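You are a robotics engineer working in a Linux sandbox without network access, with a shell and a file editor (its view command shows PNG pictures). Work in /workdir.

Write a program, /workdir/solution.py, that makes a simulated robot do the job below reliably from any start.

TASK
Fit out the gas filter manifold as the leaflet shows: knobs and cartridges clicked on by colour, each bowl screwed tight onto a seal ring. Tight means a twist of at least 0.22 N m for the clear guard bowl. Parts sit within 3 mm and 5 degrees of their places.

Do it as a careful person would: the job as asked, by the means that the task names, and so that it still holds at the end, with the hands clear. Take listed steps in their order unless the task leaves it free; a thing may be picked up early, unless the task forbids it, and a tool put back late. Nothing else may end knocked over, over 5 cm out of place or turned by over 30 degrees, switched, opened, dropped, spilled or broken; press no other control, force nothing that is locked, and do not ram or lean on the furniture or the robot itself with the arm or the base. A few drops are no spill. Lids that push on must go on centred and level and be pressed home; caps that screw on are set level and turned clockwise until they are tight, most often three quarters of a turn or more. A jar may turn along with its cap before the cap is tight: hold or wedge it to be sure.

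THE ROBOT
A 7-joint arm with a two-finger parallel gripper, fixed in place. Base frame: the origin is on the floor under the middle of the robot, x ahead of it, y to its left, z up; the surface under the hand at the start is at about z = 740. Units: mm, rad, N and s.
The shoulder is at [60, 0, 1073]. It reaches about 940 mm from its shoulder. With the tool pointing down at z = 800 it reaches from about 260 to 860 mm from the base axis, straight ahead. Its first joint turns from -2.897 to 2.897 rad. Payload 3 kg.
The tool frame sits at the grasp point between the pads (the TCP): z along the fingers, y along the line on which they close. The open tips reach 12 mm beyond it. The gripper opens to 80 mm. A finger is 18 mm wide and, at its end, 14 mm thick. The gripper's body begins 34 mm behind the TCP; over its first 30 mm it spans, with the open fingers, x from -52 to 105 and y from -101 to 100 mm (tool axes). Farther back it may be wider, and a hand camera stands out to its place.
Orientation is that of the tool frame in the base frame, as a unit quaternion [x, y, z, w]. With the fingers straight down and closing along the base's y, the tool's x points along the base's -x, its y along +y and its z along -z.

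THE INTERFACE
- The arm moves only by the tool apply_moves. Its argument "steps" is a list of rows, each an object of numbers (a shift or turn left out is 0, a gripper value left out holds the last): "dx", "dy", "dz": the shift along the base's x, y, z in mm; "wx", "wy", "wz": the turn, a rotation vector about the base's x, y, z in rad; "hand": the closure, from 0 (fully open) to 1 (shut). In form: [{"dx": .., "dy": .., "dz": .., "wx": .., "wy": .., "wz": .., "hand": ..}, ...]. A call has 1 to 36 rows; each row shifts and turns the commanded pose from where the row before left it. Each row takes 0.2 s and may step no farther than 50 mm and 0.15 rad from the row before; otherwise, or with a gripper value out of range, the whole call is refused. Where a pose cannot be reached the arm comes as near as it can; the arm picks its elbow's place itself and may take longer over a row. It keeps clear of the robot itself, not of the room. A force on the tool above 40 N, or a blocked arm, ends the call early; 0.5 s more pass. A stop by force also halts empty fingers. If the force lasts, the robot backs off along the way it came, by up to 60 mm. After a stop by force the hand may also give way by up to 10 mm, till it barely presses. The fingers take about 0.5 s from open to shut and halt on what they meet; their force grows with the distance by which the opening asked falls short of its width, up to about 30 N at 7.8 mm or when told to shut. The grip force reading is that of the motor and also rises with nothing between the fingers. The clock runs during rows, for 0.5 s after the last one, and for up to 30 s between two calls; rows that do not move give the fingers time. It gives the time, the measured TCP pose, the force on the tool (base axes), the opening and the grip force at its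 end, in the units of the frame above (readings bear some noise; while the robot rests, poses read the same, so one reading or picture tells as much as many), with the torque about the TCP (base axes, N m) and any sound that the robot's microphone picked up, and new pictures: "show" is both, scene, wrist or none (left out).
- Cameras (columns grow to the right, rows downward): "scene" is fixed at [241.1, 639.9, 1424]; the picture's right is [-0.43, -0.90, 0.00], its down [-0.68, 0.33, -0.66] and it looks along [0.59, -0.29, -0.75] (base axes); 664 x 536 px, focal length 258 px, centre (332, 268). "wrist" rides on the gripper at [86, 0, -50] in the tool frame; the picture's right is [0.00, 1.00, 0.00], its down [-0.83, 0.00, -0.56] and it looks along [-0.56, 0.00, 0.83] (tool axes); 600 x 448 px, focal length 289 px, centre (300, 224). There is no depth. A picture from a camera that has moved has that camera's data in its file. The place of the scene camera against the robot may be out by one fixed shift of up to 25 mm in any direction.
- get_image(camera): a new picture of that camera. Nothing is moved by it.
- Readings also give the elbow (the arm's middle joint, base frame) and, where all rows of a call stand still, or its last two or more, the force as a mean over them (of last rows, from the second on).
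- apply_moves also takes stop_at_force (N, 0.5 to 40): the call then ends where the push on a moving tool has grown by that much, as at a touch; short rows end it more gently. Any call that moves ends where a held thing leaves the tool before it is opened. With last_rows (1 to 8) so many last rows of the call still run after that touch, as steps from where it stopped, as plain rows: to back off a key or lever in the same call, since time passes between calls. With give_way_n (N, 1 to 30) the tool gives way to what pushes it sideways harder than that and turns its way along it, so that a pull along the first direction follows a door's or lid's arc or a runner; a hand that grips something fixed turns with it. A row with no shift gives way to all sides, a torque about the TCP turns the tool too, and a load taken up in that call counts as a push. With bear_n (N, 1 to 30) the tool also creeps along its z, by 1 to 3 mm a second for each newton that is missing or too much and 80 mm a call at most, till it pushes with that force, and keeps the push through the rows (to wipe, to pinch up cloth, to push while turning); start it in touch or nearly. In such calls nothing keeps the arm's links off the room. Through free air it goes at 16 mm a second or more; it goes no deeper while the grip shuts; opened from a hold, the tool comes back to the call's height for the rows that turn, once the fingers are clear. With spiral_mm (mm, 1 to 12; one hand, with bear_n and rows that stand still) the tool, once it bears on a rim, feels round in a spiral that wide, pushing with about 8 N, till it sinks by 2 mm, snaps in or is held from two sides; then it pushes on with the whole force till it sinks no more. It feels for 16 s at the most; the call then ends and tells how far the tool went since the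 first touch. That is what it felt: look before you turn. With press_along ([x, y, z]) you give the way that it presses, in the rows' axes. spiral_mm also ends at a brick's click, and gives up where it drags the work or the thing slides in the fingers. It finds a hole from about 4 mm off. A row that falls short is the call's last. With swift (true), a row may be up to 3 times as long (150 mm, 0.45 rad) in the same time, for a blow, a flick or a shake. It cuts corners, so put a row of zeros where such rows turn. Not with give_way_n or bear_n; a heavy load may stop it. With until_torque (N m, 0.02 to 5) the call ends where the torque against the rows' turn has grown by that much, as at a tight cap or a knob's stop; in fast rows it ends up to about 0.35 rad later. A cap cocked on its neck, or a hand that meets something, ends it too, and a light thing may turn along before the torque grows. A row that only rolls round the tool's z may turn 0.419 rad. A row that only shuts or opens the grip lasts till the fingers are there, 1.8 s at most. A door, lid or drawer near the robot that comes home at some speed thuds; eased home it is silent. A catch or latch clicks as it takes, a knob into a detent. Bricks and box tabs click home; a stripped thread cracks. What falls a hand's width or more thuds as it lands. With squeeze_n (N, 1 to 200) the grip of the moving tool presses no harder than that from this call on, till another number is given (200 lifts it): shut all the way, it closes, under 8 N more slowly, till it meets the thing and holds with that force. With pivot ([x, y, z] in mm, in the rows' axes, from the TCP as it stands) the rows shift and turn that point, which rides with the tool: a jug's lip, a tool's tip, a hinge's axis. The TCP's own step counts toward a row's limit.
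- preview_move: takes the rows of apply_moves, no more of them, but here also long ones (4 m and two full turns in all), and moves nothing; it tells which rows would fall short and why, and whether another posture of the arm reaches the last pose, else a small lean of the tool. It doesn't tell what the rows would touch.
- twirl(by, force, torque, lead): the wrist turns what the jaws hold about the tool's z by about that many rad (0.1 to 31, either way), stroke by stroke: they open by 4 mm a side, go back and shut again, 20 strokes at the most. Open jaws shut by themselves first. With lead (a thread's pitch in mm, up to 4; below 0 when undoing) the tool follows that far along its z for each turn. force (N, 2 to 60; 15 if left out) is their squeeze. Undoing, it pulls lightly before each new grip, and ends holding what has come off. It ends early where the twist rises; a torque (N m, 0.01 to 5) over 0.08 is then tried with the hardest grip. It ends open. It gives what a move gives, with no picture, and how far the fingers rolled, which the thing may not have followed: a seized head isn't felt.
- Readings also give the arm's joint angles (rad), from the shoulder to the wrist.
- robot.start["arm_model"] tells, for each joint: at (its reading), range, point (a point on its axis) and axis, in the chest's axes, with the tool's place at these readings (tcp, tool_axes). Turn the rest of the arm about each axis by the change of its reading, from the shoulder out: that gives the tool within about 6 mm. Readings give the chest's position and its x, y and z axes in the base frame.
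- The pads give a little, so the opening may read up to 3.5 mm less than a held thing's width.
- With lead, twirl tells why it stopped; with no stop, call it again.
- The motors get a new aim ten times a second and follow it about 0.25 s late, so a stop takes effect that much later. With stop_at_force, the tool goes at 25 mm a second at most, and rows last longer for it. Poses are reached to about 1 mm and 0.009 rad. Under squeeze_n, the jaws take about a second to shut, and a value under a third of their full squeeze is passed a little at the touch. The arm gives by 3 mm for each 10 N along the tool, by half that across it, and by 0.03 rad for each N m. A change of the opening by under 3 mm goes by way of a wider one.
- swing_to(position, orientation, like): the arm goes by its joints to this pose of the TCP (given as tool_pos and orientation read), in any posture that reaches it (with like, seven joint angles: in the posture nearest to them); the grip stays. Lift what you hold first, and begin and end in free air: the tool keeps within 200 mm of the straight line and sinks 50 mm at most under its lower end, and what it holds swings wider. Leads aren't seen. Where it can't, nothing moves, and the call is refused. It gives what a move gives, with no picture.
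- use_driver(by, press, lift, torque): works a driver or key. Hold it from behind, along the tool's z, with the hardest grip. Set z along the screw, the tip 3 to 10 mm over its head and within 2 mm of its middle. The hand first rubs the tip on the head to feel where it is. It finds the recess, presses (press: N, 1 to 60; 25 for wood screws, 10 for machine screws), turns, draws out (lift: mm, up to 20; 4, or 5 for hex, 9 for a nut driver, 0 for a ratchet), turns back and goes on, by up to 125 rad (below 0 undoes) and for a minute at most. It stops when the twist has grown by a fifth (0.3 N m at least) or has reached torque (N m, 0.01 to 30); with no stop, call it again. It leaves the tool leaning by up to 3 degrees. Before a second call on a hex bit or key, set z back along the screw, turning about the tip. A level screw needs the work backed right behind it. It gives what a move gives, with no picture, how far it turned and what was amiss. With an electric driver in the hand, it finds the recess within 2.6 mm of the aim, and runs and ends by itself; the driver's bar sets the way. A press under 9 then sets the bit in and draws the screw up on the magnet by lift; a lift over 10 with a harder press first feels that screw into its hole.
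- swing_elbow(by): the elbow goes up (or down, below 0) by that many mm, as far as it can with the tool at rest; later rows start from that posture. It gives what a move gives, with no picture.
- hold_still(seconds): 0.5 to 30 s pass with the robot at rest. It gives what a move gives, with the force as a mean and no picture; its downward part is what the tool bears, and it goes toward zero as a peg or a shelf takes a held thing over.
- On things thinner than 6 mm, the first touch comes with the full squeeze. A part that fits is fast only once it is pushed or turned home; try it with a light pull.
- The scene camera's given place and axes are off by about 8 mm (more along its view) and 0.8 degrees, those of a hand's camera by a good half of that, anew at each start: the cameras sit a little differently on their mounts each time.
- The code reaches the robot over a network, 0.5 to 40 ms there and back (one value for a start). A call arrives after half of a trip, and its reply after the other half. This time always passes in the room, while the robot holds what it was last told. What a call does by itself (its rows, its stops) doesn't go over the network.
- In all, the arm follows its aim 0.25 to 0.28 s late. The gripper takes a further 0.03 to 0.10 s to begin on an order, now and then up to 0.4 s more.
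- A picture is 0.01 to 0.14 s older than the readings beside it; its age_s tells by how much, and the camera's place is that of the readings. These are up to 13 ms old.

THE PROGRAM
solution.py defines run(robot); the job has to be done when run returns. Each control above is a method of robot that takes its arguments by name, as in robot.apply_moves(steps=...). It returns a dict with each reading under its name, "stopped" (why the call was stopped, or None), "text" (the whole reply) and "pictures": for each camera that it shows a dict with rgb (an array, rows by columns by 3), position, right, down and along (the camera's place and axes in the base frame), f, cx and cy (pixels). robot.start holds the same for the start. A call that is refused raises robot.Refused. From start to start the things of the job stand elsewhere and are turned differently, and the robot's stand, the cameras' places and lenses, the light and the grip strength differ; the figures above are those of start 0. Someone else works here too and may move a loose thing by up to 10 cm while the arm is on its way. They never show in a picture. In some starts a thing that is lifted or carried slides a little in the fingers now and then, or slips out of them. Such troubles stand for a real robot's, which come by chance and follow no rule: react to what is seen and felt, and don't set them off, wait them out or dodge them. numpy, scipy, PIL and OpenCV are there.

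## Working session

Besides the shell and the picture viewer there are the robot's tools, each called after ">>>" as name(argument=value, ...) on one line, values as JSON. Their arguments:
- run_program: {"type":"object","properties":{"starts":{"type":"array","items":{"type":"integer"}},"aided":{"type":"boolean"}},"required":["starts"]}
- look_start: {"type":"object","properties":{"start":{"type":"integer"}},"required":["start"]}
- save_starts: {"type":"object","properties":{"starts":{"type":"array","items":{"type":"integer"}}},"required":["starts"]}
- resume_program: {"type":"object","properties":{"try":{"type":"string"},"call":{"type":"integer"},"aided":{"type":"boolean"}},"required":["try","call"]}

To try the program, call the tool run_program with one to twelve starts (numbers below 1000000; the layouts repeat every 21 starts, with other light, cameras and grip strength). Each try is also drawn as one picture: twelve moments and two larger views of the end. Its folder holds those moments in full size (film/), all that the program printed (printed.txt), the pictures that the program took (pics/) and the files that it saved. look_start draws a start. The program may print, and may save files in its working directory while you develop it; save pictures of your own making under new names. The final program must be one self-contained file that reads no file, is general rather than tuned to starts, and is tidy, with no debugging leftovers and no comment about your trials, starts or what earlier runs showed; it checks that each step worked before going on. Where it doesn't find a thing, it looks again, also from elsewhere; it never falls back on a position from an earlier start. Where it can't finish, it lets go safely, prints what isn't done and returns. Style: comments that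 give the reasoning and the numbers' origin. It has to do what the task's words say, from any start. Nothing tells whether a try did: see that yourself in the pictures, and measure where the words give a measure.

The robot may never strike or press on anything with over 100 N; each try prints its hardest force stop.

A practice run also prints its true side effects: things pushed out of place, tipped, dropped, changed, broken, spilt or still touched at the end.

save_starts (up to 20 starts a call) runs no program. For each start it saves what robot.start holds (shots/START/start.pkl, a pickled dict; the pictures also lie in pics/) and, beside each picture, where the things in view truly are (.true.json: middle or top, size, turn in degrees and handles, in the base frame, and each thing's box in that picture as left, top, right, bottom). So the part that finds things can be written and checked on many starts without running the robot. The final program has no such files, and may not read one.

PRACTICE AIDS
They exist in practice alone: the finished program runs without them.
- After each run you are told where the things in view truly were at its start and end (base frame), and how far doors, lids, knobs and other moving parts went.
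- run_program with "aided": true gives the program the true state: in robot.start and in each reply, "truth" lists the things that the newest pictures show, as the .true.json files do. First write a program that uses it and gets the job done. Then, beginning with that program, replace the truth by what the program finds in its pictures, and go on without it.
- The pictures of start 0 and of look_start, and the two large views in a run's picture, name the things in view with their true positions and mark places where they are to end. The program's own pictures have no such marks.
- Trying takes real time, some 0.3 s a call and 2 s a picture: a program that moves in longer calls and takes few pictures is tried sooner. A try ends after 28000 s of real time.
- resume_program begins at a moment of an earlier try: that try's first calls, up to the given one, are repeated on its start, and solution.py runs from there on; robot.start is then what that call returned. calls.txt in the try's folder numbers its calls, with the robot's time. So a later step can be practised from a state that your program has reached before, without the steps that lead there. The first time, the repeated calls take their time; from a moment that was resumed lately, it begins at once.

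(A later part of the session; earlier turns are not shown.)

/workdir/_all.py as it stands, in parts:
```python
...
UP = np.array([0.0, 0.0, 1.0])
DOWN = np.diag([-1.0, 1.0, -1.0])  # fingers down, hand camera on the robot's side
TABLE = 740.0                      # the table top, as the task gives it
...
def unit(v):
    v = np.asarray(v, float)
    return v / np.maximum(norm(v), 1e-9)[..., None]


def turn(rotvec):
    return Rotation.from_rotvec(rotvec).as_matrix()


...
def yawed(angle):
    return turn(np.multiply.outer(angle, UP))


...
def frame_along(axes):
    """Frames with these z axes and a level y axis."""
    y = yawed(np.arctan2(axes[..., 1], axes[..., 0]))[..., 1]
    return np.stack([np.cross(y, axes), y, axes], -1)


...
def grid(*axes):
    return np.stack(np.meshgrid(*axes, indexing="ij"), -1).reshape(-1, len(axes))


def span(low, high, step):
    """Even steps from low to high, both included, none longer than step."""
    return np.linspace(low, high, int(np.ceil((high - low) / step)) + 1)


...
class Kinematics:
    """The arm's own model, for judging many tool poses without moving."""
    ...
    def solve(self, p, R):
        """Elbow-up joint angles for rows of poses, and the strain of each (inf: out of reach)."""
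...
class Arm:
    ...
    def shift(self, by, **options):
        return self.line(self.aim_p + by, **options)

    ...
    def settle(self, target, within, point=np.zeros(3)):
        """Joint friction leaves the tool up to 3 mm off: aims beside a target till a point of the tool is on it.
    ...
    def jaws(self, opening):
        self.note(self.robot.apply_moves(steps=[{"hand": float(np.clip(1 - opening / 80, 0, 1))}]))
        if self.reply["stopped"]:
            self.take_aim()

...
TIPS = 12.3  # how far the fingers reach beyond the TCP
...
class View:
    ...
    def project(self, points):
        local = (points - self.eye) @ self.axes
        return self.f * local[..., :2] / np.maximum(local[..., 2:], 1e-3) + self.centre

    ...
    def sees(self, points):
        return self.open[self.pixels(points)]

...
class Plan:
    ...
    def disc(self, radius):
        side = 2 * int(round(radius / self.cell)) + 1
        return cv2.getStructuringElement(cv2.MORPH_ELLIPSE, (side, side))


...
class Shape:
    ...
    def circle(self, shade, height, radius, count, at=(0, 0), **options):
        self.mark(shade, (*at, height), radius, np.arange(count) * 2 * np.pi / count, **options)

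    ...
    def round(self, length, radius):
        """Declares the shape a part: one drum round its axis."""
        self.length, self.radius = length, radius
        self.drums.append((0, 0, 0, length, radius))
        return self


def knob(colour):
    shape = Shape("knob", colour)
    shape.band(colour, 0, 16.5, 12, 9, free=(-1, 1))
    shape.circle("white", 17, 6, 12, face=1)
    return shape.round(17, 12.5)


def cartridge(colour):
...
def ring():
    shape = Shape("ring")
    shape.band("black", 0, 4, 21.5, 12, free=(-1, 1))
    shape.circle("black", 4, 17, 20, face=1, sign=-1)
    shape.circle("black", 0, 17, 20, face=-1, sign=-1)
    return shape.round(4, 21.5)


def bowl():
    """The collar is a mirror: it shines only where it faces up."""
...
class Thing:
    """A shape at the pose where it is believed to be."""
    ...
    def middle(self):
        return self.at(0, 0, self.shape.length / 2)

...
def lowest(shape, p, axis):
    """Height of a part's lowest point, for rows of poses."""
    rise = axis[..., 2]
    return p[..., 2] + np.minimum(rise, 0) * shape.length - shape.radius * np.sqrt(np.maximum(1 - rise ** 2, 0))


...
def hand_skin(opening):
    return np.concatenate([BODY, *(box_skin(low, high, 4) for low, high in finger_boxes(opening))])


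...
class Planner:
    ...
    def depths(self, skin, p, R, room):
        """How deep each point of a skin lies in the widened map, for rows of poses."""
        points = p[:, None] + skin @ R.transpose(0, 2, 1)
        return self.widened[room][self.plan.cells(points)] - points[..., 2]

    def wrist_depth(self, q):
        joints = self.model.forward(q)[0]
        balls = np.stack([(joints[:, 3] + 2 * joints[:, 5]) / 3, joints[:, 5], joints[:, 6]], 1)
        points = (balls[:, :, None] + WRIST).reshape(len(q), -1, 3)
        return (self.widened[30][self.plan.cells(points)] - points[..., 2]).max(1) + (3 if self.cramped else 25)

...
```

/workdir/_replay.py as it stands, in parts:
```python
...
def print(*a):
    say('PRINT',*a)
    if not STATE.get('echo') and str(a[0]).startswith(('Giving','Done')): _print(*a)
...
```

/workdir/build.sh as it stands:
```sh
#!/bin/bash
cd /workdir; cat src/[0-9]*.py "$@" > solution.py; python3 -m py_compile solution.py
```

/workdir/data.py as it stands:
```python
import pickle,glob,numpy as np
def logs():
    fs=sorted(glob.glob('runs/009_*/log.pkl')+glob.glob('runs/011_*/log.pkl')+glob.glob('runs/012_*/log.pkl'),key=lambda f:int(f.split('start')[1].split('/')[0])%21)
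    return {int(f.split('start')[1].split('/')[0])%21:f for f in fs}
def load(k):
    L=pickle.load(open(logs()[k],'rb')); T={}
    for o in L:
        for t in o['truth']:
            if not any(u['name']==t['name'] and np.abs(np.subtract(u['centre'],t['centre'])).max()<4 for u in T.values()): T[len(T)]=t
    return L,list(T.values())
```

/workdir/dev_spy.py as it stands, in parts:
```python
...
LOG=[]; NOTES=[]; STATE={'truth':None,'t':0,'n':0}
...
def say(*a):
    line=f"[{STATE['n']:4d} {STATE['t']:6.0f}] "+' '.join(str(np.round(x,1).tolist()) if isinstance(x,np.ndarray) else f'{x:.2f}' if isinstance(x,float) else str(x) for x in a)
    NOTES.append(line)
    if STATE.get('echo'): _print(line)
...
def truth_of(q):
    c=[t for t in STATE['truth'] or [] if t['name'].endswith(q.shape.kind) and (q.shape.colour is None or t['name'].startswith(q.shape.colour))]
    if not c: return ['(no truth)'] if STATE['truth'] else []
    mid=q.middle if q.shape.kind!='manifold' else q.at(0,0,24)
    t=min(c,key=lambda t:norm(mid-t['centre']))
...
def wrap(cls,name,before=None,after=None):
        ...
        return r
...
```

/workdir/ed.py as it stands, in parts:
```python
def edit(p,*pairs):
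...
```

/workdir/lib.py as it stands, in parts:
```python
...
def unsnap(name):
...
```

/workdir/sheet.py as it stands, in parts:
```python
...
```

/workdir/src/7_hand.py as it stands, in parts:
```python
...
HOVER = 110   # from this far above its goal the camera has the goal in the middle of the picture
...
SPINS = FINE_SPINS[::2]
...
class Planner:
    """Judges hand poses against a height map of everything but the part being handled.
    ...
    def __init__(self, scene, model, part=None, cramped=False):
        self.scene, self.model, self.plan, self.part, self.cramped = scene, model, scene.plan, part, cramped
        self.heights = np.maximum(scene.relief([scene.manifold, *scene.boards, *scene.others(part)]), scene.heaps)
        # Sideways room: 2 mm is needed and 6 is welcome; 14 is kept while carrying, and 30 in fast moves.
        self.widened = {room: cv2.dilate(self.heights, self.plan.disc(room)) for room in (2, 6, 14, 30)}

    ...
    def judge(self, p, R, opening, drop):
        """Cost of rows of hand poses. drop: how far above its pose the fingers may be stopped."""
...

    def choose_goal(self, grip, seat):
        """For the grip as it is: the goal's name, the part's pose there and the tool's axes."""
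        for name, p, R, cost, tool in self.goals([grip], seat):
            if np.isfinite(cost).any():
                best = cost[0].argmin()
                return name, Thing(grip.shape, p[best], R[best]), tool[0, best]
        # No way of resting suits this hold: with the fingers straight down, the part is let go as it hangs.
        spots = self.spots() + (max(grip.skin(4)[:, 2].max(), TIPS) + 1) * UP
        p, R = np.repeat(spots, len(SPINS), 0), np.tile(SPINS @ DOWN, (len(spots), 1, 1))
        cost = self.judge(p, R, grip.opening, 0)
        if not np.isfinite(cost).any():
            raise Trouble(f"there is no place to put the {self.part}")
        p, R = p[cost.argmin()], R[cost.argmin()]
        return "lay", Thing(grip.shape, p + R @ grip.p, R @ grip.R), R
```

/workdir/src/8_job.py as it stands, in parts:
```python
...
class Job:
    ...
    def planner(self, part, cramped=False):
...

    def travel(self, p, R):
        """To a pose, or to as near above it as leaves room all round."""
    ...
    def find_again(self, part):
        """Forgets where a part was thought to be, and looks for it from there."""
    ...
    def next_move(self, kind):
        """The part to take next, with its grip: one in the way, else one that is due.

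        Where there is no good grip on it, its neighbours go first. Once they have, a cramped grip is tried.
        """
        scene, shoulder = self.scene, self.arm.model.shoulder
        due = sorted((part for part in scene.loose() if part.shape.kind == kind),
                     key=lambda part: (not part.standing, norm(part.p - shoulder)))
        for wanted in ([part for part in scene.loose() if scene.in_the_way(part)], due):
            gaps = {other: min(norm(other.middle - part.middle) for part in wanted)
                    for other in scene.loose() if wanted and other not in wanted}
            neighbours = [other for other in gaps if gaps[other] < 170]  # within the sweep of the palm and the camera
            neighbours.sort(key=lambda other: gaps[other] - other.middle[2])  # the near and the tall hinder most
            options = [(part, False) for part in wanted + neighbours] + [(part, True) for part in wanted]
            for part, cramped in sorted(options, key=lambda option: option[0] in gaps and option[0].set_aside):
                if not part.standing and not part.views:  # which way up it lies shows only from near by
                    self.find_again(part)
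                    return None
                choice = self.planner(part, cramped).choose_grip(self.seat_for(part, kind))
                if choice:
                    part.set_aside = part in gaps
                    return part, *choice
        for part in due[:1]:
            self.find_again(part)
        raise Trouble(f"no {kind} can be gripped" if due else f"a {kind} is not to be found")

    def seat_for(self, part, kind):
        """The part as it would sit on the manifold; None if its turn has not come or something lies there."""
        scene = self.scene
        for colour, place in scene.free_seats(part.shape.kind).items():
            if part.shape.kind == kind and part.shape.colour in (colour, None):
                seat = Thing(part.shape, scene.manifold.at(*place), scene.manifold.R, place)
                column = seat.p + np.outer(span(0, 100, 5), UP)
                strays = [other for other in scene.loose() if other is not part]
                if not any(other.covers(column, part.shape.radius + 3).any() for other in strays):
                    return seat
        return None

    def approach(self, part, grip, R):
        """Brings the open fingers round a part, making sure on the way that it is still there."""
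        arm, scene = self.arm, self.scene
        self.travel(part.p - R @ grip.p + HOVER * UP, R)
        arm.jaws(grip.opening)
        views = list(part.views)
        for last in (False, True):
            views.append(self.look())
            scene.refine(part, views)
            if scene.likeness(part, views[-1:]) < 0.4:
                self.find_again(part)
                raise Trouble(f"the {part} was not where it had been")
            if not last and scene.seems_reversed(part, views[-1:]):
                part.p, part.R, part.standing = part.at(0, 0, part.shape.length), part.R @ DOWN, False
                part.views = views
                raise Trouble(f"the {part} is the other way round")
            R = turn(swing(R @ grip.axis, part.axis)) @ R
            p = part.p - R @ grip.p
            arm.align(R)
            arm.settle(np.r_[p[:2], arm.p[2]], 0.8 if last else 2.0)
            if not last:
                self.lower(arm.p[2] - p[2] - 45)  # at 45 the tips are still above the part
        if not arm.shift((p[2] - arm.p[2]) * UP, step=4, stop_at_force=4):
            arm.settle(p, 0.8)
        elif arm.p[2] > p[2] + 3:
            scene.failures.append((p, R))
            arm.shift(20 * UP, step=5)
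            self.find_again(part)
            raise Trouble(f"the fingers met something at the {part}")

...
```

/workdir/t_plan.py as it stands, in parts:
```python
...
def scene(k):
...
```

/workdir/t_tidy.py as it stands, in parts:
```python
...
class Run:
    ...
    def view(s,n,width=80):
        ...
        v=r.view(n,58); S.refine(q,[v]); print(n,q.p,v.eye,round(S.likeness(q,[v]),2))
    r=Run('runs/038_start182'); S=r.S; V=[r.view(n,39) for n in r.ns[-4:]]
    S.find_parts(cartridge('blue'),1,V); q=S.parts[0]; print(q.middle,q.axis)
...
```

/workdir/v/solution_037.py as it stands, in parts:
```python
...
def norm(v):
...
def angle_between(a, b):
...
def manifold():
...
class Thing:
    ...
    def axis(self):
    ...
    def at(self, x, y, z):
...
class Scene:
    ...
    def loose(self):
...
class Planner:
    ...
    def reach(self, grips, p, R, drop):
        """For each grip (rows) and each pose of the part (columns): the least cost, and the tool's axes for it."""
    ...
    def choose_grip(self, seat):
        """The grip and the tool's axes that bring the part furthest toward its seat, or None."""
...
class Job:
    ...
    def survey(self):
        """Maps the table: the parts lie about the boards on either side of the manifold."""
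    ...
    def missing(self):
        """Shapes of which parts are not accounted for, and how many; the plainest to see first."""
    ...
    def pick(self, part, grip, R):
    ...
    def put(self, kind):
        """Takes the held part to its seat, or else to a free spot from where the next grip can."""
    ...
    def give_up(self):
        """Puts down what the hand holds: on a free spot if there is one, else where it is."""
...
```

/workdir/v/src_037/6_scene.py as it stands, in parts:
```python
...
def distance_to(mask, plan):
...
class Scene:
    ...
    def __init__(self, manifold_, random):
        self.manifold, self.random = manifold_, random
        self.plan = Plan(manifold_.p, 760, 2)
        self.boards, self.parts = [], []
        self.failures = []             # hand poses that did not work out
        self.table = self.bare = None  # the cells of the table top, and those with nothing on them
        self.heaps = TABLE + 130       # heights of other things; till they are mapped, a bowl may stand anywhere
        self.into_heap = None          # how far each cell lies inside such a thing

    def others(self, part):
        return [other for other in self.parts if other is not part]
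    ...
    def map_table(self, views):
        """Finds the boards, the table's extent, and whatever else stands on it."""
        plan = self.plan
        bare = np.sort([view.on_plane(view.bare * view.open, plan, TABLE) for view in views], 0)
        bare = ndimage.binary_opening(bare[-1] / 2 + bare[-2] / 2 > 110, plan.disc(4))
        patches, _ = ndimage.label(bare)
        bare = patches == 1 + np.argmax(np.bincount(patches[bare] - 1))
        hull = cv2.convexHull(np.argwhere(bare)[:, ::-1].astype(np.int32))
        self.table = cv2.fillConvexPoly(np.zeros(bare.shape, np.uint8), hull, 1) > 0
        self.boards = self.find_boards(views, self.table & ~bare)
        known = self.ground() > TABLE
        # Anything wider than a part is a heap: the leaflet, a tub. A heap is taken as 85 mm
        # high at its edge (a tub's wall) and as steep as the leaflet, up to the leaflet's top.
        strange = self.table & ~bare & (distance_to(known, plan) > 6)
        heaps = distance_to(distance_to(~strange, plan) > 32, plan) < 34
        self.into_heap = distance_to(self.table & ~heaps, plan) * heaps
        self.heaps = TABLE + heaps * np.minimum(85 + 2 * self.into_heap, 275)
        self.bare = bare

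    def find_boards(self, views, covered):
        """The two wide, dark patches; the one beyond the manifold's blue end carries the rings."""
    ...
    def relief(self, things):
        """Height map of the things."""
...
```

```bash
cd /workdir && python3 - <<'E'
from ed import edit
edit('src/6_scene.py',
("""        self.into_heap = None          # how far each cell lies inside such a thing
""","""        self.into_heap = None          # how far each cell lies inside such a thing
        self.slopes = None             # the least heights that they may have
"""),
("""        self.bare = bare

""","""        self.slopes = TABLE + np.minimum(2 * self.into_heap, 275)
        self.bare = bare

"""))
edit('src/7_hand.py',
("""        self.heights = np.maximum(scene.relief([scene.manifold, *scene.boards, *scene.others(part)]), scene.heaps)
""","""        self.things = scene.relief([scene.manifold, *scene.boards, *scene.others(part)])
        self.heights = np.maximum(self.things, scene.heaps)
"""),
("""    def choose_goal(self, grip, seat):
""",'''    def choose_stroke(self, opening):
        """The hand's pose and its way, by which the tips rake the part toward more room; or None.

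        They go behind it if they can, else onto its back, which rolls it out a little.
        A heap is here taken at its lowest: the hand feels its way down.
        """
        part, cells = self.part, self.plan.cells
        self.widened[2] = cv2.dilate(np.maximum(self.things, self.scene.slopes), self.plan.disc(2))
        underside = lowest(part.shape, part.p, part.axis)
        room = np.minimum(distance_to((self.heights > underside + 5) | ~self.scene.table, self.plan), 110)
        headings = SPINS[::2] @ frame_along(part.axis)[:, 1]
        headings = headings[np.abs(headings @ part.axis) * part.shape.length < 20]  # a long part only rolls
        ways = np.concatenate([length * headings for length in (80, 50, 25)])
        gains = (room[cells(part.middle + ways)] - room[cells(part.middle)]
                 + 0.25 * ways @ unit(self.model.shoulder - part.middle))
        # back: how far behind the part's middle the tips' leading edge lands, as a share of its radius.
        lean, spin, back = grid([0, 0.2, 0.4, 0.7, 0.9], [0, np.pi], [1.25, 0.85, 0.55, 0.3]).T
        up = (part.middle[2] - underside) * np.sqrt(np.maximum(1 - back ** 2, 0))
        for way in ways[np.argsort(-gains)[:np.sum(gains > 10)]]:
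            leaning = yawed(np.arctan2(way[1], way[0])) @ turn(np.outer(lean, [0, 1, 0]))
            edge = part.middle - np.outer(back * part.shape.radius, unit(way)) + np.outer(up, UP)
            p, R = edge - leaning @ [9.5, 0, -TIPS], leaning @ yawed(spin) @ DOWN
            cost = self.judge(p, R, opening, 0) + self.judge(p + way, R, opening, 0) - 20 * back
            if np.isfinite(cost).any():
                return p[cost.argmin()], R[cost.argmin()], way
        return None

    def choose_goal(self, grip, seat):
'''))
edit('src/8_job.py',
("""        Where there is no good grip on it, its neighbours go first. Once they have, a cramped grip is tried.
""","""        Where there is no good grip on it, its neighbours go first. Once they have, a cramped
        grip is tried; and if there is none either, the part is raked out of its corner.
"""),
("""        for part in due[:1]:
            self.find_again(part)
""","""        for part in due[:1]:
            self.rake(part)
            self.find_again(part)
"""),
("""    def seat_for(self, part, kind):
""",'''    def rake(self, part):
        arm, opening = self.arm, part.shape.length // 3  # two tips set apart keep a long part square
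        stroke = self.planner(part, cramped=True).choose_stroke(opening)
        if not stroke:
            return
        p, R, way = stroke
        self.travel(p + HOVER * UP, R)
        arm.jaws(opening)
        for height, step in ((30, 5), (0, 2)):
            arm.settle(np.r_[p[:2], arm.p[2]], 0.8)
            if arm.shift((p[2] + height - arm.p[2]) * UP, step=step, stop_at_force=4):
                break
        if arm.p[2] < p[2] + 8:
            arm.shift(way, step=4, stop_at_force=15)
        else:  # the heap has a wall, then
            self.scene.slopes = self.scene.heaps
        arm.shift(45 * UP, step=8)

    def seat_for(self, part, kind):
'''),
("""views[-1:]) < 0.4:
""","""views[-1:]) < 0.3:  # a bowl seen straight down its axis gives as little as 0.37
"""))
E
./build.sh && cat > t_rake.py <<'E'
from lib import *
K=Kinematics(pickle.load(open('shots/133/start.pkl','rb')))
S,mount=unsnap('182')
q=S.parts[-1]; m0=q.middle.copy(); side=unit(np.cross(q.axis,UP)); side*=np.sign(side@q.middle); S.parts.pop()
for shape,R in ((cartridge('blue'),q.R),(bowl(),q.R),(knob('blue'),q.R),(ring(),np.eye(3))):
  for gap in (40,30,22,15,10,8):
    if gap<shape.radius*0.6: continue
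    m=m0+side*(40-gap); t=Thing(shape,m-R[:,2]*shape.length/2,R); t.p[2]+=TABLE-lowest(shape,t.p,t.axis)
    t0=time.time(); c=Planner(S,K,t,True).choose_stroke(shape.length//3)
    print(t,gap,None if not c else ('behind %.1f z %.1f'%((c[0]-t.middle)@side,c[0][2]-TABLE),c[1][:,2],'cam side %.1f'%(c[1][:,0]@side),c[2],round(c[2]@side)),round(time.time()-t0,1))
E
python3 t_rake.py
```

```text
Traceback (most recent call last):
  File "/workdir/t_rake.py", line 9, in <module>
    t0=time.time(); c=Planner(S,K,t,True).choose_stroke(shape.length//3)
                      ~~~~~~~~~~~~~~~~~~~~~~~~~~~~~~~~~^^^^^^^^^^^^^^^^^
  File "/workdir/_all.py", line 1293, in choose_stroke
    self.widened[2] = cv2.dilate(np.maximum(self.things, self.scene.slopes), self.plan.disc(2))
                                 ~~~~~~~~~~^^^^^^^^^^^^^^^^^^^^^^^^^^^^^^^^
TypeError: '>=' not supported between instances of 'float' and 'NoneType'
```

```bash
cd /workdir && sed -i 's/^    return S,D\[.mount.\]/    S.slopes=TABLE+np.minimum(2*S.into_heap,275)\n&/' lib.py && python3 t_rake.py; cat x_cramp.py
```

```text
blue cartridge 40 ('behind 11.1 z 40.6', array([ 0.23,  0.31, -0.92]), 'cam side -0.9', array([-47.36, -64.47,   0.  ]), -80) 0.1
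blue cartridge 30 None 0.2
blue cartridge 22 None 0.2
blue cartridge 15 None 0.2
blue cartridge 10 None 0.2
blue cartridge 8 None 0.2
bowl 40 ('behind 16.3 z 58.5', array([ 0.23,  0.31, -0.92]), 'cam side -0.9', array([-47.36, -64.47,   0.  ]), -80) 0.1
bowl 30 ('behind 16.3 z 58.5', array([ 0.23,  0.31, -0.92]), 'cam side -0.9', array([-47.36, -64.47,   0.  ]), -80) 0.1
bowl 22 None 0.2
bowl 15 None 0.2
blue knob 40 ('behind 5.4 z 38.8', array([ 0.07,  0.64, -0.76]), 'cam side -0.7', array([ -8.78, -79.52,   0.  ]), -69) 0.1
blue knob 30 ('behind 5.4 z 38.8', array([ 0.07,  0.64, -0.76]), 'cam side -0.7', array([ -8.78, -79.52,   0.  ]), -69) 0.2
blue knob 22 ('behind 2.7 z 40.3', array([ 0.07,  0.64, -0.76]), 'cam side -0.7', array([ -8.78, -79.52,   0.  ]), -69) 0.2
blue knob 15 None 0.6
blue knob 10 None 0.5
blue knob 8 None 0.5
ring 40 None 0.6
ring 30 None 0.5
ring 22 None 0.5
ring 15 None 0.4

# ---- dev: tries the cramped grips and the as-held put-down on lying parts ----
MODE={'goals':'lay','bank':0,'skew':0,'rnd':np.random.default_rng(5)}
_goals=Planner.goals
def goals(s,grips,seat):
    for g in _goals(s,grips,None):
        if MODE['goals']=='any' or g[0]==MODE['goals']: yield g
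Planner.goals=goals
_judge=Planner.judge
def judge(s,p,R,drop):
    c=_judge(s,p,R,drop)
    return c+(40*np.abs(np.abs(R[:,2,1])-MODE['bank'])+2*MODE['rnd'].random(len(c)) if s.cramped else 0)
Planner.judge=judge
_grips=grips_for
def grips_for(shape,cramped=False):
    g,c=_grips(shape,cramped)
    if cramped: c=c*0+np.array([40*abs(abs(x.axis[1])-MODE['skew']) for x in g])+2*MODE['rnd'].random(len(c))
    return g,c
def test(self):
    arm=self.arm; arm.line(np.r_[arm.p[:2],max(arm.p[2],TABLE+300)]); self.survey(); self.hunts_left=3; S=self.scene
    MODE['rnd']=np.random.default_rng(int(S.manifold.p[0]*100))
    for kind in ('bowl','cartridge','knob','ring'):
        done=0
        for n in range(7):
            if done>=(1 if kind=='ring' else 3): break
            try:
                self.check_grip()
                if not self.part:
                    parts=sorted((q for q in S.loose() if q.shape.kind==kind),key=lambda q:(q.standing,norm(q.p-arm.model.shoulder)))
                    part=parts[0]
                    if not part.standing and not part.views: self.find_again(part); continue
                    cramped=not part.standing
                    MODE.update(bank=[0.38,0,0.38][done],skew=[0,0.34,0.34][done],goals='lay' if kind!='ring' else 'any')
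                    choice=self.planner(part,cramped).choose_grip(None)
                    if not choice: say('NOGRIP',part); break
                    say('TEST',part,'cramped',cramped,'bank',float(choice[1][2,1]),'skew',float(choice[0].axis[1]),'height',float(-choice[0].p@choice[0].axis))
                    self.pick(part,*choice); done+=cramped or kind=='ring'
                    if cramped and done!=2 or kind=='ring': MODE['goals']='none'
                self.put(None)
            except (Trouble,self.robot.Refused) as trouble: print(f"Trying again: {trouble}.")
        if self.part: self.give_up()
    self.hunt(S.manifold.p)
Job.run=test
```

```bash
cd /workdir && cat > t_rake2.py <<'E'
from lib import *
K=Kinematics(pickle.load(open('shots/133/start.pkl','rb')))
S,mount=unsnap('182')
q=S.parts[-1]; m0=q.middle.copy(); side=unit(np.cross(q.axis,UP)); side*=np.sign(side@q.middle); S.parts.pop()
_j=Planner.judge; n=[0]
def j(s,p,R,o,d):
    c=_j(s,p,R,o,d)
    if n[0]<2:
        q,st=s.model.solve(p,R); D=s.depths(hand_skin(o),p,R,2)
        print(np.c_[grid([0, 0.2, 0.4, 0.7, 0.9], [0, np.pi], [1.25, 0.85, 0.55, 0.3]),D.max(1),hand_skin(o)[D.argmax(1)],st,s.wrist_depth(q),c])
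    n[0]+=1
    return c
Planner.judge=j
Planner(S,K,q,True).choose_stroke(31)
E
python3 t_rake2.py
```

```text
[[  0.     0.     1.25 135.9  118.    24.   -51.      inf  80.43    inf]
 [  0.     0.     0.85 117.35 118.    24.   -51.      inf  35.25    inf]
 [  0.     0.     0.55 104.26 118.    24.   -51.      inf  67.56    inf]
 [  0.     0.     0.3   97.01 118.    24.   -51.      inf  15.44    inf]
 [  0.     3.14   1.25  24.79 -57.   -15.6  -39.      inf  80.2     inf]
 [  0.     3.14   0.85   7.88 -57.    -5.2  -39.      inf  36.76    inf]
 [  0.     3.14   0.55  -4.44 -57.   -26.   -39.      inf  71.02    inf]
 [  0.     3.14   0.3  -11.7  -57.   -26.   -39.      inf  41.05    inf]
 [  0.2    0.     1.25  80.64 118.    24.   -51.     1.16  60.24    inf]
 [  0.2    0.     0.85  61.32 118.    24.   -51.     0.92  38.5     inf]
 [  0.2    0.     0.55  51.42 118.    24.   -51.     0.78  28.6     inf]
 [  0.2    0.     0.3   44.16 118.    24.   -51.     0.68  21.34    inf]
 [  0.2    3.14   1.25 -10.58 -57.   -26.   -39.     0.75  60.25    inf]
 [  0.2    3.14   0.85 -20.     9.5   15.5   12.3    0.35  38.51    inf]
 [  0.2    3.14   0.55 -24.3    9.5   15.5   12.3    0.2   28.61    inf]
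 [  0.2    3.14   0.3  -25.96   9.5   15.5   12.3    0.1   21.35    inf]
 [  0.4    0.     1.25  22.41 118.    14.4  -51.     0.79  19.47    inf]
 [  0.4    0.     0.85   3.95 118.    24.   -51.     0.8    4.11    inf]
 [  0.4    0.     0.55  -9.14 118.    24.   -51.     0.81  -8.98   4.62]
 [  0.4    0.     0.3  -16.4  118.    14.4  -51.     0.82 -16.83   4.44]
 [  0.4    3.14   1.25 -12.65   9.5   15.5   12.3    0.    19.49    inf]
 [  0.4    3.14   0.85 -20.     9.5   15.5   12.3    0.     4.13    inf]
 [  0.4    3.14   0.55 -24.3    9.5   15.5   12.3    0.    -8.96   0.97]
 [  0.4    3.14   0.3  -25.96   9.5   15.5   12.3    0.   -16.81   0.86]
 [  0.7    0.     1.25 -12.65  -9.5   15.5   12.3     inf  36.1     inf]
 [  0.7    0.     0.85 -20.    -9.5   15.5   12.3     inf  28.79    inf]
 [  0.7    0.     0.55 -24.3   -9.5   15.5   12.3     inf  35.33    inf]
 [  0.7    0.     0.3  -25.96  -9.5   15.5   12.3    1.88  33.69    inf]
 [  0.7    3.14   1.25   8.83 118.   -24.   -51.     0.82  45.39    inf]
 [  0.7    3.14   0.85   1.48 118.   -24.   -51.     0.85  38.22    inf]
 [  0.7    3.14   0.55  -2.82 118.   -24.   -51.     0.87  34.05    inf]
 [  0.7    3.14   0.3   -4.47 118.   -24.   -51.     0.88  32.5     inf]
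 [  0.9    0.     1.25  -7.33 -57.   -26.   -39.      inf  75.88    inf]
 [  0.9    0.     0.85 -14.68 -57.   -26.   -39.      inf  68.82    inf]
 [  0.9    0.     0.55 -18.98 -57.   -26.   -39.      inf  64.69    inf]
 [  0.9    0.     0.3  -20.64 -57.   -26.   -39.      inf  63.17    inf]
 [  0.9    3.14   1.25  32.99 118.   -24.   -51.      inf  80.98    inf]
 [  0.9    3.14   0.85  25.64 118.   -24.   -51.      inf  68.41    inf]
 [  0.9    3.14   0.55  21.34 118.   -24.   -51.      inf  64.31    inf]
 [  0.9    3.14   0.3   19.69 118.   -24.   -51.      inf  62.8     inf]]
[[   0.      0.      1.25  -12.65   -9.5    15.5    12.3     0.52  -76.73    3.45]
 [   0.      0.      0.85  -20.     -9.5    15.5    12.3     0.53  -84.07    3.13]
 [   0.      0.      0.55  -24.3    -9.5    15.5    12.3     0.53  -88.37    2.88]
 [   0.      0.      0.3   -25.96   -9.5    15.5    12.3     0.54  -90.03    2.64]
 [   0.      3.14    1.25  -12.65   -9.5    15.5    12.3     0.    -76.73    0.02]
 [   0.      3.14    0.85  -20.     -9.5    15.5    12.3     0.    -84.07    0.02]
 [   0.      3.14    0.55  -24.3    -9.5    15.5    12.3     0.    -88.37    0.02]
 [   0.      3.14    0.3   -25.96   -9.5    15.5    12.3     0.    -90.03    0.02]
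 [   0.2     0.      1.25  -12.65   -9.5    15.5    12.3     0.69  -42.38    2.48]
 [   0.2     0.      0.85  -20.     -9.5    15.5    12.3     0.7   -49.74    2.01]
 [   0.2     0.      0.55  -24.3    -9.5    15.5    12.3     0.71  -54.05    1.78]
 [   0.2     0.      0.3   -25.96   -9.5    15.5    12.3     0.71  -55.71    1.79]
 [   0.2     3.14    1.25  -12.65    9.5    15.5    12.3     0.    -42.37    0.07]
 [   0.2     3.14    0.85  -20.      9.5    15.5    12.3     0.    -49.73    0.07]
 [   0.2     3.14    0.55  -24.3     9.5    15.5    12.3     0.    -54.04    0.07]
 [   0.2     3.14    0.3   -25.96    9.5    15.5    12.3     0.    -55.71    0.07]
 [   0.4     0.      1.25  -12.65   -9.5    15.5    12.3     1.35   -5.41    2.9 ]
 [   0.4     0.      0.85  -20.     -9.5    15.5    12.3     1.37  -23.62    2.93]
 [   0.4     0.      0.55  -24.3    -9.5    15.5    12.3     1.38  -27.95    2.96]
 [   0.4     0.      0.3   -25.96   -9.5    15.5    12.3     1.4   -29.61    2.99]
 [   0.4     3.14    1.25  -12.65    9.5    15.5    12.3     0.37   -5.39    0.64]
 [   0.4     3.14    0.85  -20.      9.5    15.5    12.3     0.38  -23.6     0.64]
 [   0.4     3.14    0.55  -24.3     9.5    15.5    12.3     0.38  -27.94    0.65]
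 [   0.4     3.14    0.3   -20.01  118.     24.    -51.      0.4   -29.63    0.67]
 [   0.7     0.      1.25   43.81  -54.    -99.   -125.25     inf  -41.26     inf]
 [   0.7     0.      0.85   43.92  -54.    -99.   -115.5      inf  -48.61     inf]
 [   0.7     0.      0.55   47.08  -54.    -99.   -105.75     inf  -52.91     inf]
 [   0.7     0.      0.3    45.42  -54.    -99.   -105.75     inf  -54.57     inf]
 [   0.7     3.14    1.25   14.39  118.     24.    -72.5      inf  -41.24     inf]
 [   0.7     3.14    0.85   15.26  118.     24.    -61.75     inf  -48.59     inf]
 [   0.7     3.14    0.55   10.96  118.     24.    -61.75     inf  -52.89     inf]
 [   0.7     3.14    0.3    17.53  118.     24.    -51.       inf  -54.54     inf]
 [   0.9     0.      1.25   81.82  -54.    -99.   -105.75     inf  -20.65     inf]
 [   0.9     0.      0.85   74.48  -54.    -99.   -105.75     inf  -27.04     inf]
 [   0.9     0.      0.55   76.24  -54.    -99.    -96.       inf  -30.57     inf]
 [   0.9     0.      0.3    74.58  -54.    -99.    -96.       inf  -24.6      inf]
 [   0.9     3.14    1.25   34.94  118.     24.    -83.25     inf  -20.98     inf]
 [   0.9     3.14    0.85   34.28  118.     24.    -72.5      inf  -27.38     inf]
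 [   0.9     3.14    0.55   29.98  118.     24.    -72.5      inf  -30.91     inf]
 [   0.9     3.14    0.3    35.    118.     24.    -61.75     inf  -24.95     inf]]
```

```bash
cd /workdir && python3 - <<'E'
from ed import edit
edit('src/7_hand.py',
("""        self.widened[2] = cv2.dilate(np.maximum(self.things, self.scene.slopes), self.plan.disc(2))
""","""        for room in (2, 30):  # those that the hand and the wrist must keep
            self.widened[room] = cv2.dilate(np.maximum(self.things, self.scene.slopes), self.plan.disc(room))
"""),
("grid([0, 0.2, 0.4, 0.7, 0.9], [0, np.pi]","grid(span(0, 0.8, 0.1), [0, np.pi]"))
E
./build.sh; python3 t_rake.py; cat > t_leaf.py <<'E'
from t_tidy import *
r=Run('runs/038_start182'); S=r.S
side=np.array([.592,.806,0]); along=np.array([-.806,.592,0]); foot=np.array([663.7,533.2,TABLE])+40*side
foot+=along*((np.array([801,598,0])-foot)@along)
ims=[]
for v in r.views:
    tops=[foot+side*d+265*UP+np.outer(span(-210,210,10),along) for d in (100,132,193)]
    if v.sees(tops[1]).mean()<.3: continue
    im=v.rgb.copy()
    for P,c in zip(tops+[foot+np.outer(span(-210,210,10),along)],((255,0,0),(0,255,0),(0,0,255),(255,255,0))):
        for u in v.project(P): cv2.circle(im,tuple(np.int32(np.clip(u,-999,999))),1,c,-1)
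    ims.append(im)
if not ims:
  for n in r.ns[-40:]:
    v=r.view(n)
    for e in (-210,210):
      E=[foot+along*e+np.outer(span(0,1,.04),side*d+265*UP) for d in (100,132,193)]
      if v.sees(E[1]).mean()>.6 and len(ims)<3:
        im=v.rgb.copy()
        for P,c in zip(E,((255,0,0),(0,255,0),(0,0,255))):
            for u in v.project(P): cv2.circle(im,tuple(np.int32(np.clip(u,-999,999))),1,c,-1)
        ims.append(im)
print(len(ims)); Image.fromarray(np.concatenate(ims[:3],1)).save('/tmp/leaf.png')
E
python3 t_leaf.py
```

```text
blue cartridge 40 ('behind 20.2 z 29.0', array([ 0.23,  0.31, -0.92]), 'cam side -0.9', array([-47.36, -64.47,   0.  ]), -80) 0.2
blue cartridge 30 ('behind 20.2 z 29.0', array([ 0.23,  0.31, -0.92]), 'cam side -0.9', array([-47.36, -64.47,   0.  ]), -80) 0.2
blue cartridge 22 ('behind 15.0 z 36.3', array([ 0.23,  0.31, -0.92]), 'cam side -0.9', array([-47.36, -64.47,   0.  ]), -80) 0.2
blue cartridge 15 ('behind 11.1 z 40.6', array([ 0.23,  0.31, -0.92]), 'cam side -0.9', array([-47.36, -64.47,   0.  ]), -80) 0.1
blue cartridge 10 ('behind 9.6 z 40.9', array([ 0.28,  0.39, -0.88]), 'cam side -0.9', array([-47.36, -64.47,   0.  ]), -80) 0.1
blue cartridge 8 ('behind 7.9 z 42.3', array([ 0.23,  0.31, -0.92]), 'cam side -0.9', array([-47.36, -64.47,   0.  ]), -80) 0.1
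bowl 40 ('behind 32.1 z 38.7', array([ 0.23,  0.31, -0.92]), 'cam side -0.9', array([-47.36, -64.47,   0.  ]), -80) 0.2
bowl 30 ('behind 23.1 z 51.2', array([ 0.23,  0.31, -0.92]), 'cam side -0.9', array([-47.36, -64.47,   0.  ]), -80) 0.2
bowl 22 ('behind 23.1 z 51.2', array([ 0.23,  0.31, -0.92]), 'cam side -0.9', array([-47.36, -64.47,   0.  ]), -80) 0.2
bowl 15 ('behind 21.6 z 51.5', array([ 0.28,  0.39, -0.88]), 'cam side -0.9', array([-47.36, -64.47,   0.  ]), -80) 0.2
blue knob 40 ('behind 10.0 z 34.9', array([ 0.06,  0.56, -0.83]), 'cam side -0.7', array([ -8.78, -79.52,   0.  ]), -69) 0.2
blue knob 30 ('behind 19.6 z 27.7', array([ 0.23,  0.31, -0.92]), 'cam side -0.9', array([-47.36, -64.47,   0.  ]), -80) 0.2
blue knob 22 ('behind 14.6 z 34.4', array([ 0.23,  0.31, -0.92]), 'cam side -0.9', array([-47.36, -64.47,   0.  ]), -80) 0.2
blue knob 15 ('behind 10.8 z 38.3', array([ 0.23,  0.31, -0.92]), 'cam side -0.9', array([-47.36, -64.47,   0.  ]), -80) 0.1
blue knob 10 ('behind 9.3 z 38.6', array([ 0.28,  0.39, -0.88]), 'cam side -0.9', array([-47.36, -64.47,   0.  ]), -80) 0.1
blue knob 8 ('behind 7.7 z 39.8', array([ 0.23,  0.31, -0.92]), 'cam side -0.9', array([-47.36, -64.47,   0.  ]), -80) 0.1
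ring 40 ('behind 22.1 z 18.1', array([ 0.19,  0.34, -0.92]), 'cam side -0.9', array([-40.  , -69.28,   0.  ]), -80) 0.2
ring 30 ('behind 15.7 z 18.7', array([ 0.19,  0.34, -0.92]), 'cam side -0.9', array([-40.  , -69.28,   0.  ]), -80) 0.1
ring 22 ('behind 10.3 z 18.9', array([ 0.19,  0.34, -0.92]), 'cam side -0.9', array([-40.  , -69.28,   0.  ]), -80) 0.1
ring 15 None 0.6
3
```

View /tmp/leaf.png

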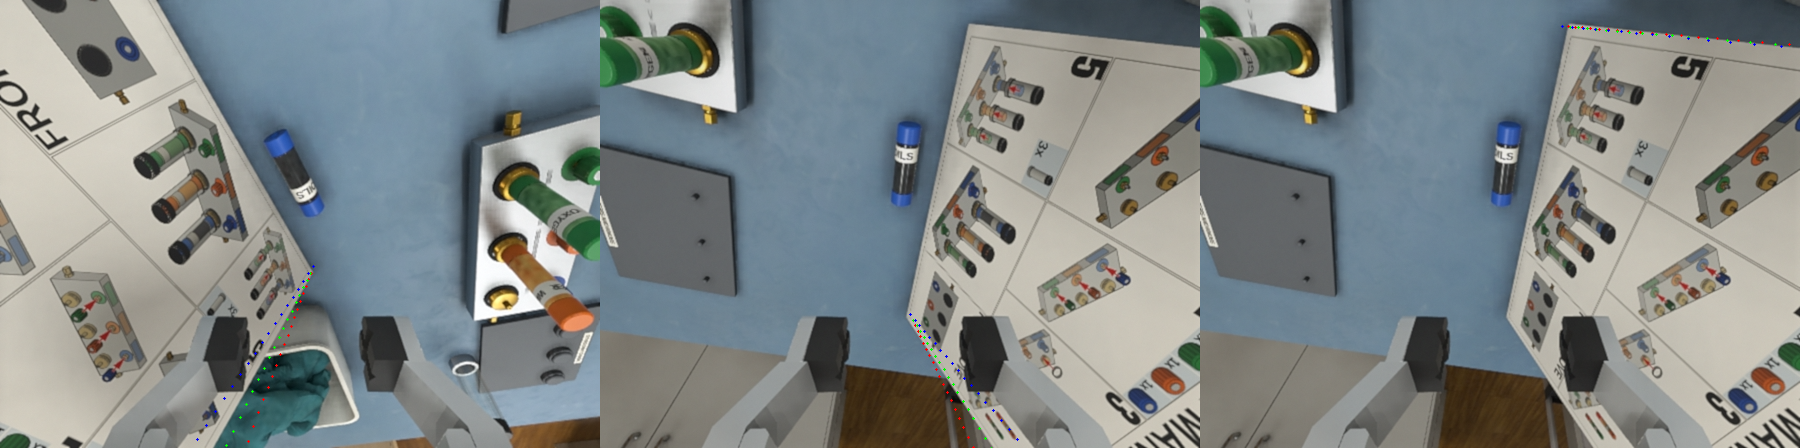

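```bash
cd /workdir && cat > x_rake.py <<'E'


# ---- dev: lays parts at the leaflet or the tub, then lets the program get them back ----
MODE={'goal':None}
_goals=Planner.goals
def goals(s,grips,seat):
    if MODE['goal'] is None: yield from _goals(s,grips,None); return
    p,R=MODE['goal']; cost,tool=s.reach(grips,p,R,3); yield 'lay',p,R,cost,tool
Planner.goals=goals
wrap(Planner,'choose_stroke',after=lambda s,r,o:say('STROKE',s.part,*(['none'] if not r else ['behind',float(-(r[0]-s.part.middle)@unit(r[2])),'z',float(r[0][2]-TABLE),'lean',float(angle_between(r[1][:,2],-UP)),'len',float(norm(r[2]))])))
def test(self):
    arm=self.arm; arm.line(np.r_[arm.p[:2],max(arm.p[2],TABLE+300)]); self.survey(); self.hunts_left=0; S=self.scene
    rnd=np.random.default_rng(int(abs(S.manifold.p[0])*100)); T={}
    for n,k,r in LOG:
        for t in (r.get('truth') or []) if isinstance(r,dict) else []: T[t['name']]=np.array(t['centre'],float)
    say('names',list(T))
    D=distance_to(S.into_heap>0,S.plan); gapof=lambda q:float(D[S.plan.cells(q.middle)])
    leaf=[v for k,v in T.items() if 'leaflet' in k][0]
    kinds=['cartridge',['bowl','knob'][rnd.integers(2)]]
    for kind in kinds:
      try:
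        line=S.manifold.p+np.outer(span(0,1,.002),leaf-S.manifold.p); at=line[np.argmax(D[S.plan.cells(line)]<60)]
        g=np.array([D[S.plan.cells(at+e)]-D[S.plan.cells(at-e)] for e in 30*np.eye(3)]); side=unit(-g); at[2]=TABLE; foot=at+60*side
        part=min((q for q in S.loose() if q.shape.kind==kind),key=lambda q:norm(q.p-arm.model.shoulder)+1000*(not q.standing)); sh=part.shape
        ax=np.array([s*np.cross(side,UP) for s in (1,-1) for d in (120,135,150)]); mid=np.array([foot-d*side+sh.radius*UP for s in (1,-1) for d in (120,135,150)])
        MODE['goal']=(mid-ax*sh.length/2,frame_along(ax))
        c=self.planner(part).choose_grip(None)
        if not c: say('CANNOT LAY',part); MODE['goal']=None; continue
        self.pick(part,*c); self.put(None); MODE['goal']=None
        gap=rnd.choice([0.62*sh.radius,sh.radius+5,40]); L=yawed(np.arctan2(-side[1],-side[0]))@turn([0,.4,0]); R=L@yawed(np.pi)@DOWN
        m=part.middle; p=np.r_[m[:2]-side[:2]*(sh.radius+30),TABLE+20]
        self.travel(p+HOVER*UP,R); arm.jaws(sh.length//3); arm.line(p,step=5,stop_at_force=4)
        arm.shift(side*((foot-p)@side-gap-sh.radius-13.5),step=2,stop_at_force=4); arm.shift(-10*side+45*UP)
        say('TEST',part,'gap wanted',float(gap))
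        part.p=part.p+side*((foot-m)@side-gap); self.find_again(part)
        for n in range(5):
            part=S.parts[-1]
            if part.shape.kind!=kind or self.missing(): say('LOST'); break
            say('GAP',part,gapof(part),'axis',float(part.axis@side),*truth_of(part))
            c=self.planner(part).choose_grip(None) or self.planner(part,True).choose_grip(None)
            if c:
                self.pick(part,*c); self.put(None); say('RECOVERED',part,'strokes',n); break
            self.rake(part); self.find_again(part)
      except (Trouble,self.robot.Refused) as trouble:
        print(f"Trying again: {trouble}."); MODE['goal']=None
        if self.part: self.give_up()
Job.run=test
E
./build.sh dev_spy.py x_rake.py
```

```text
(no output)
```

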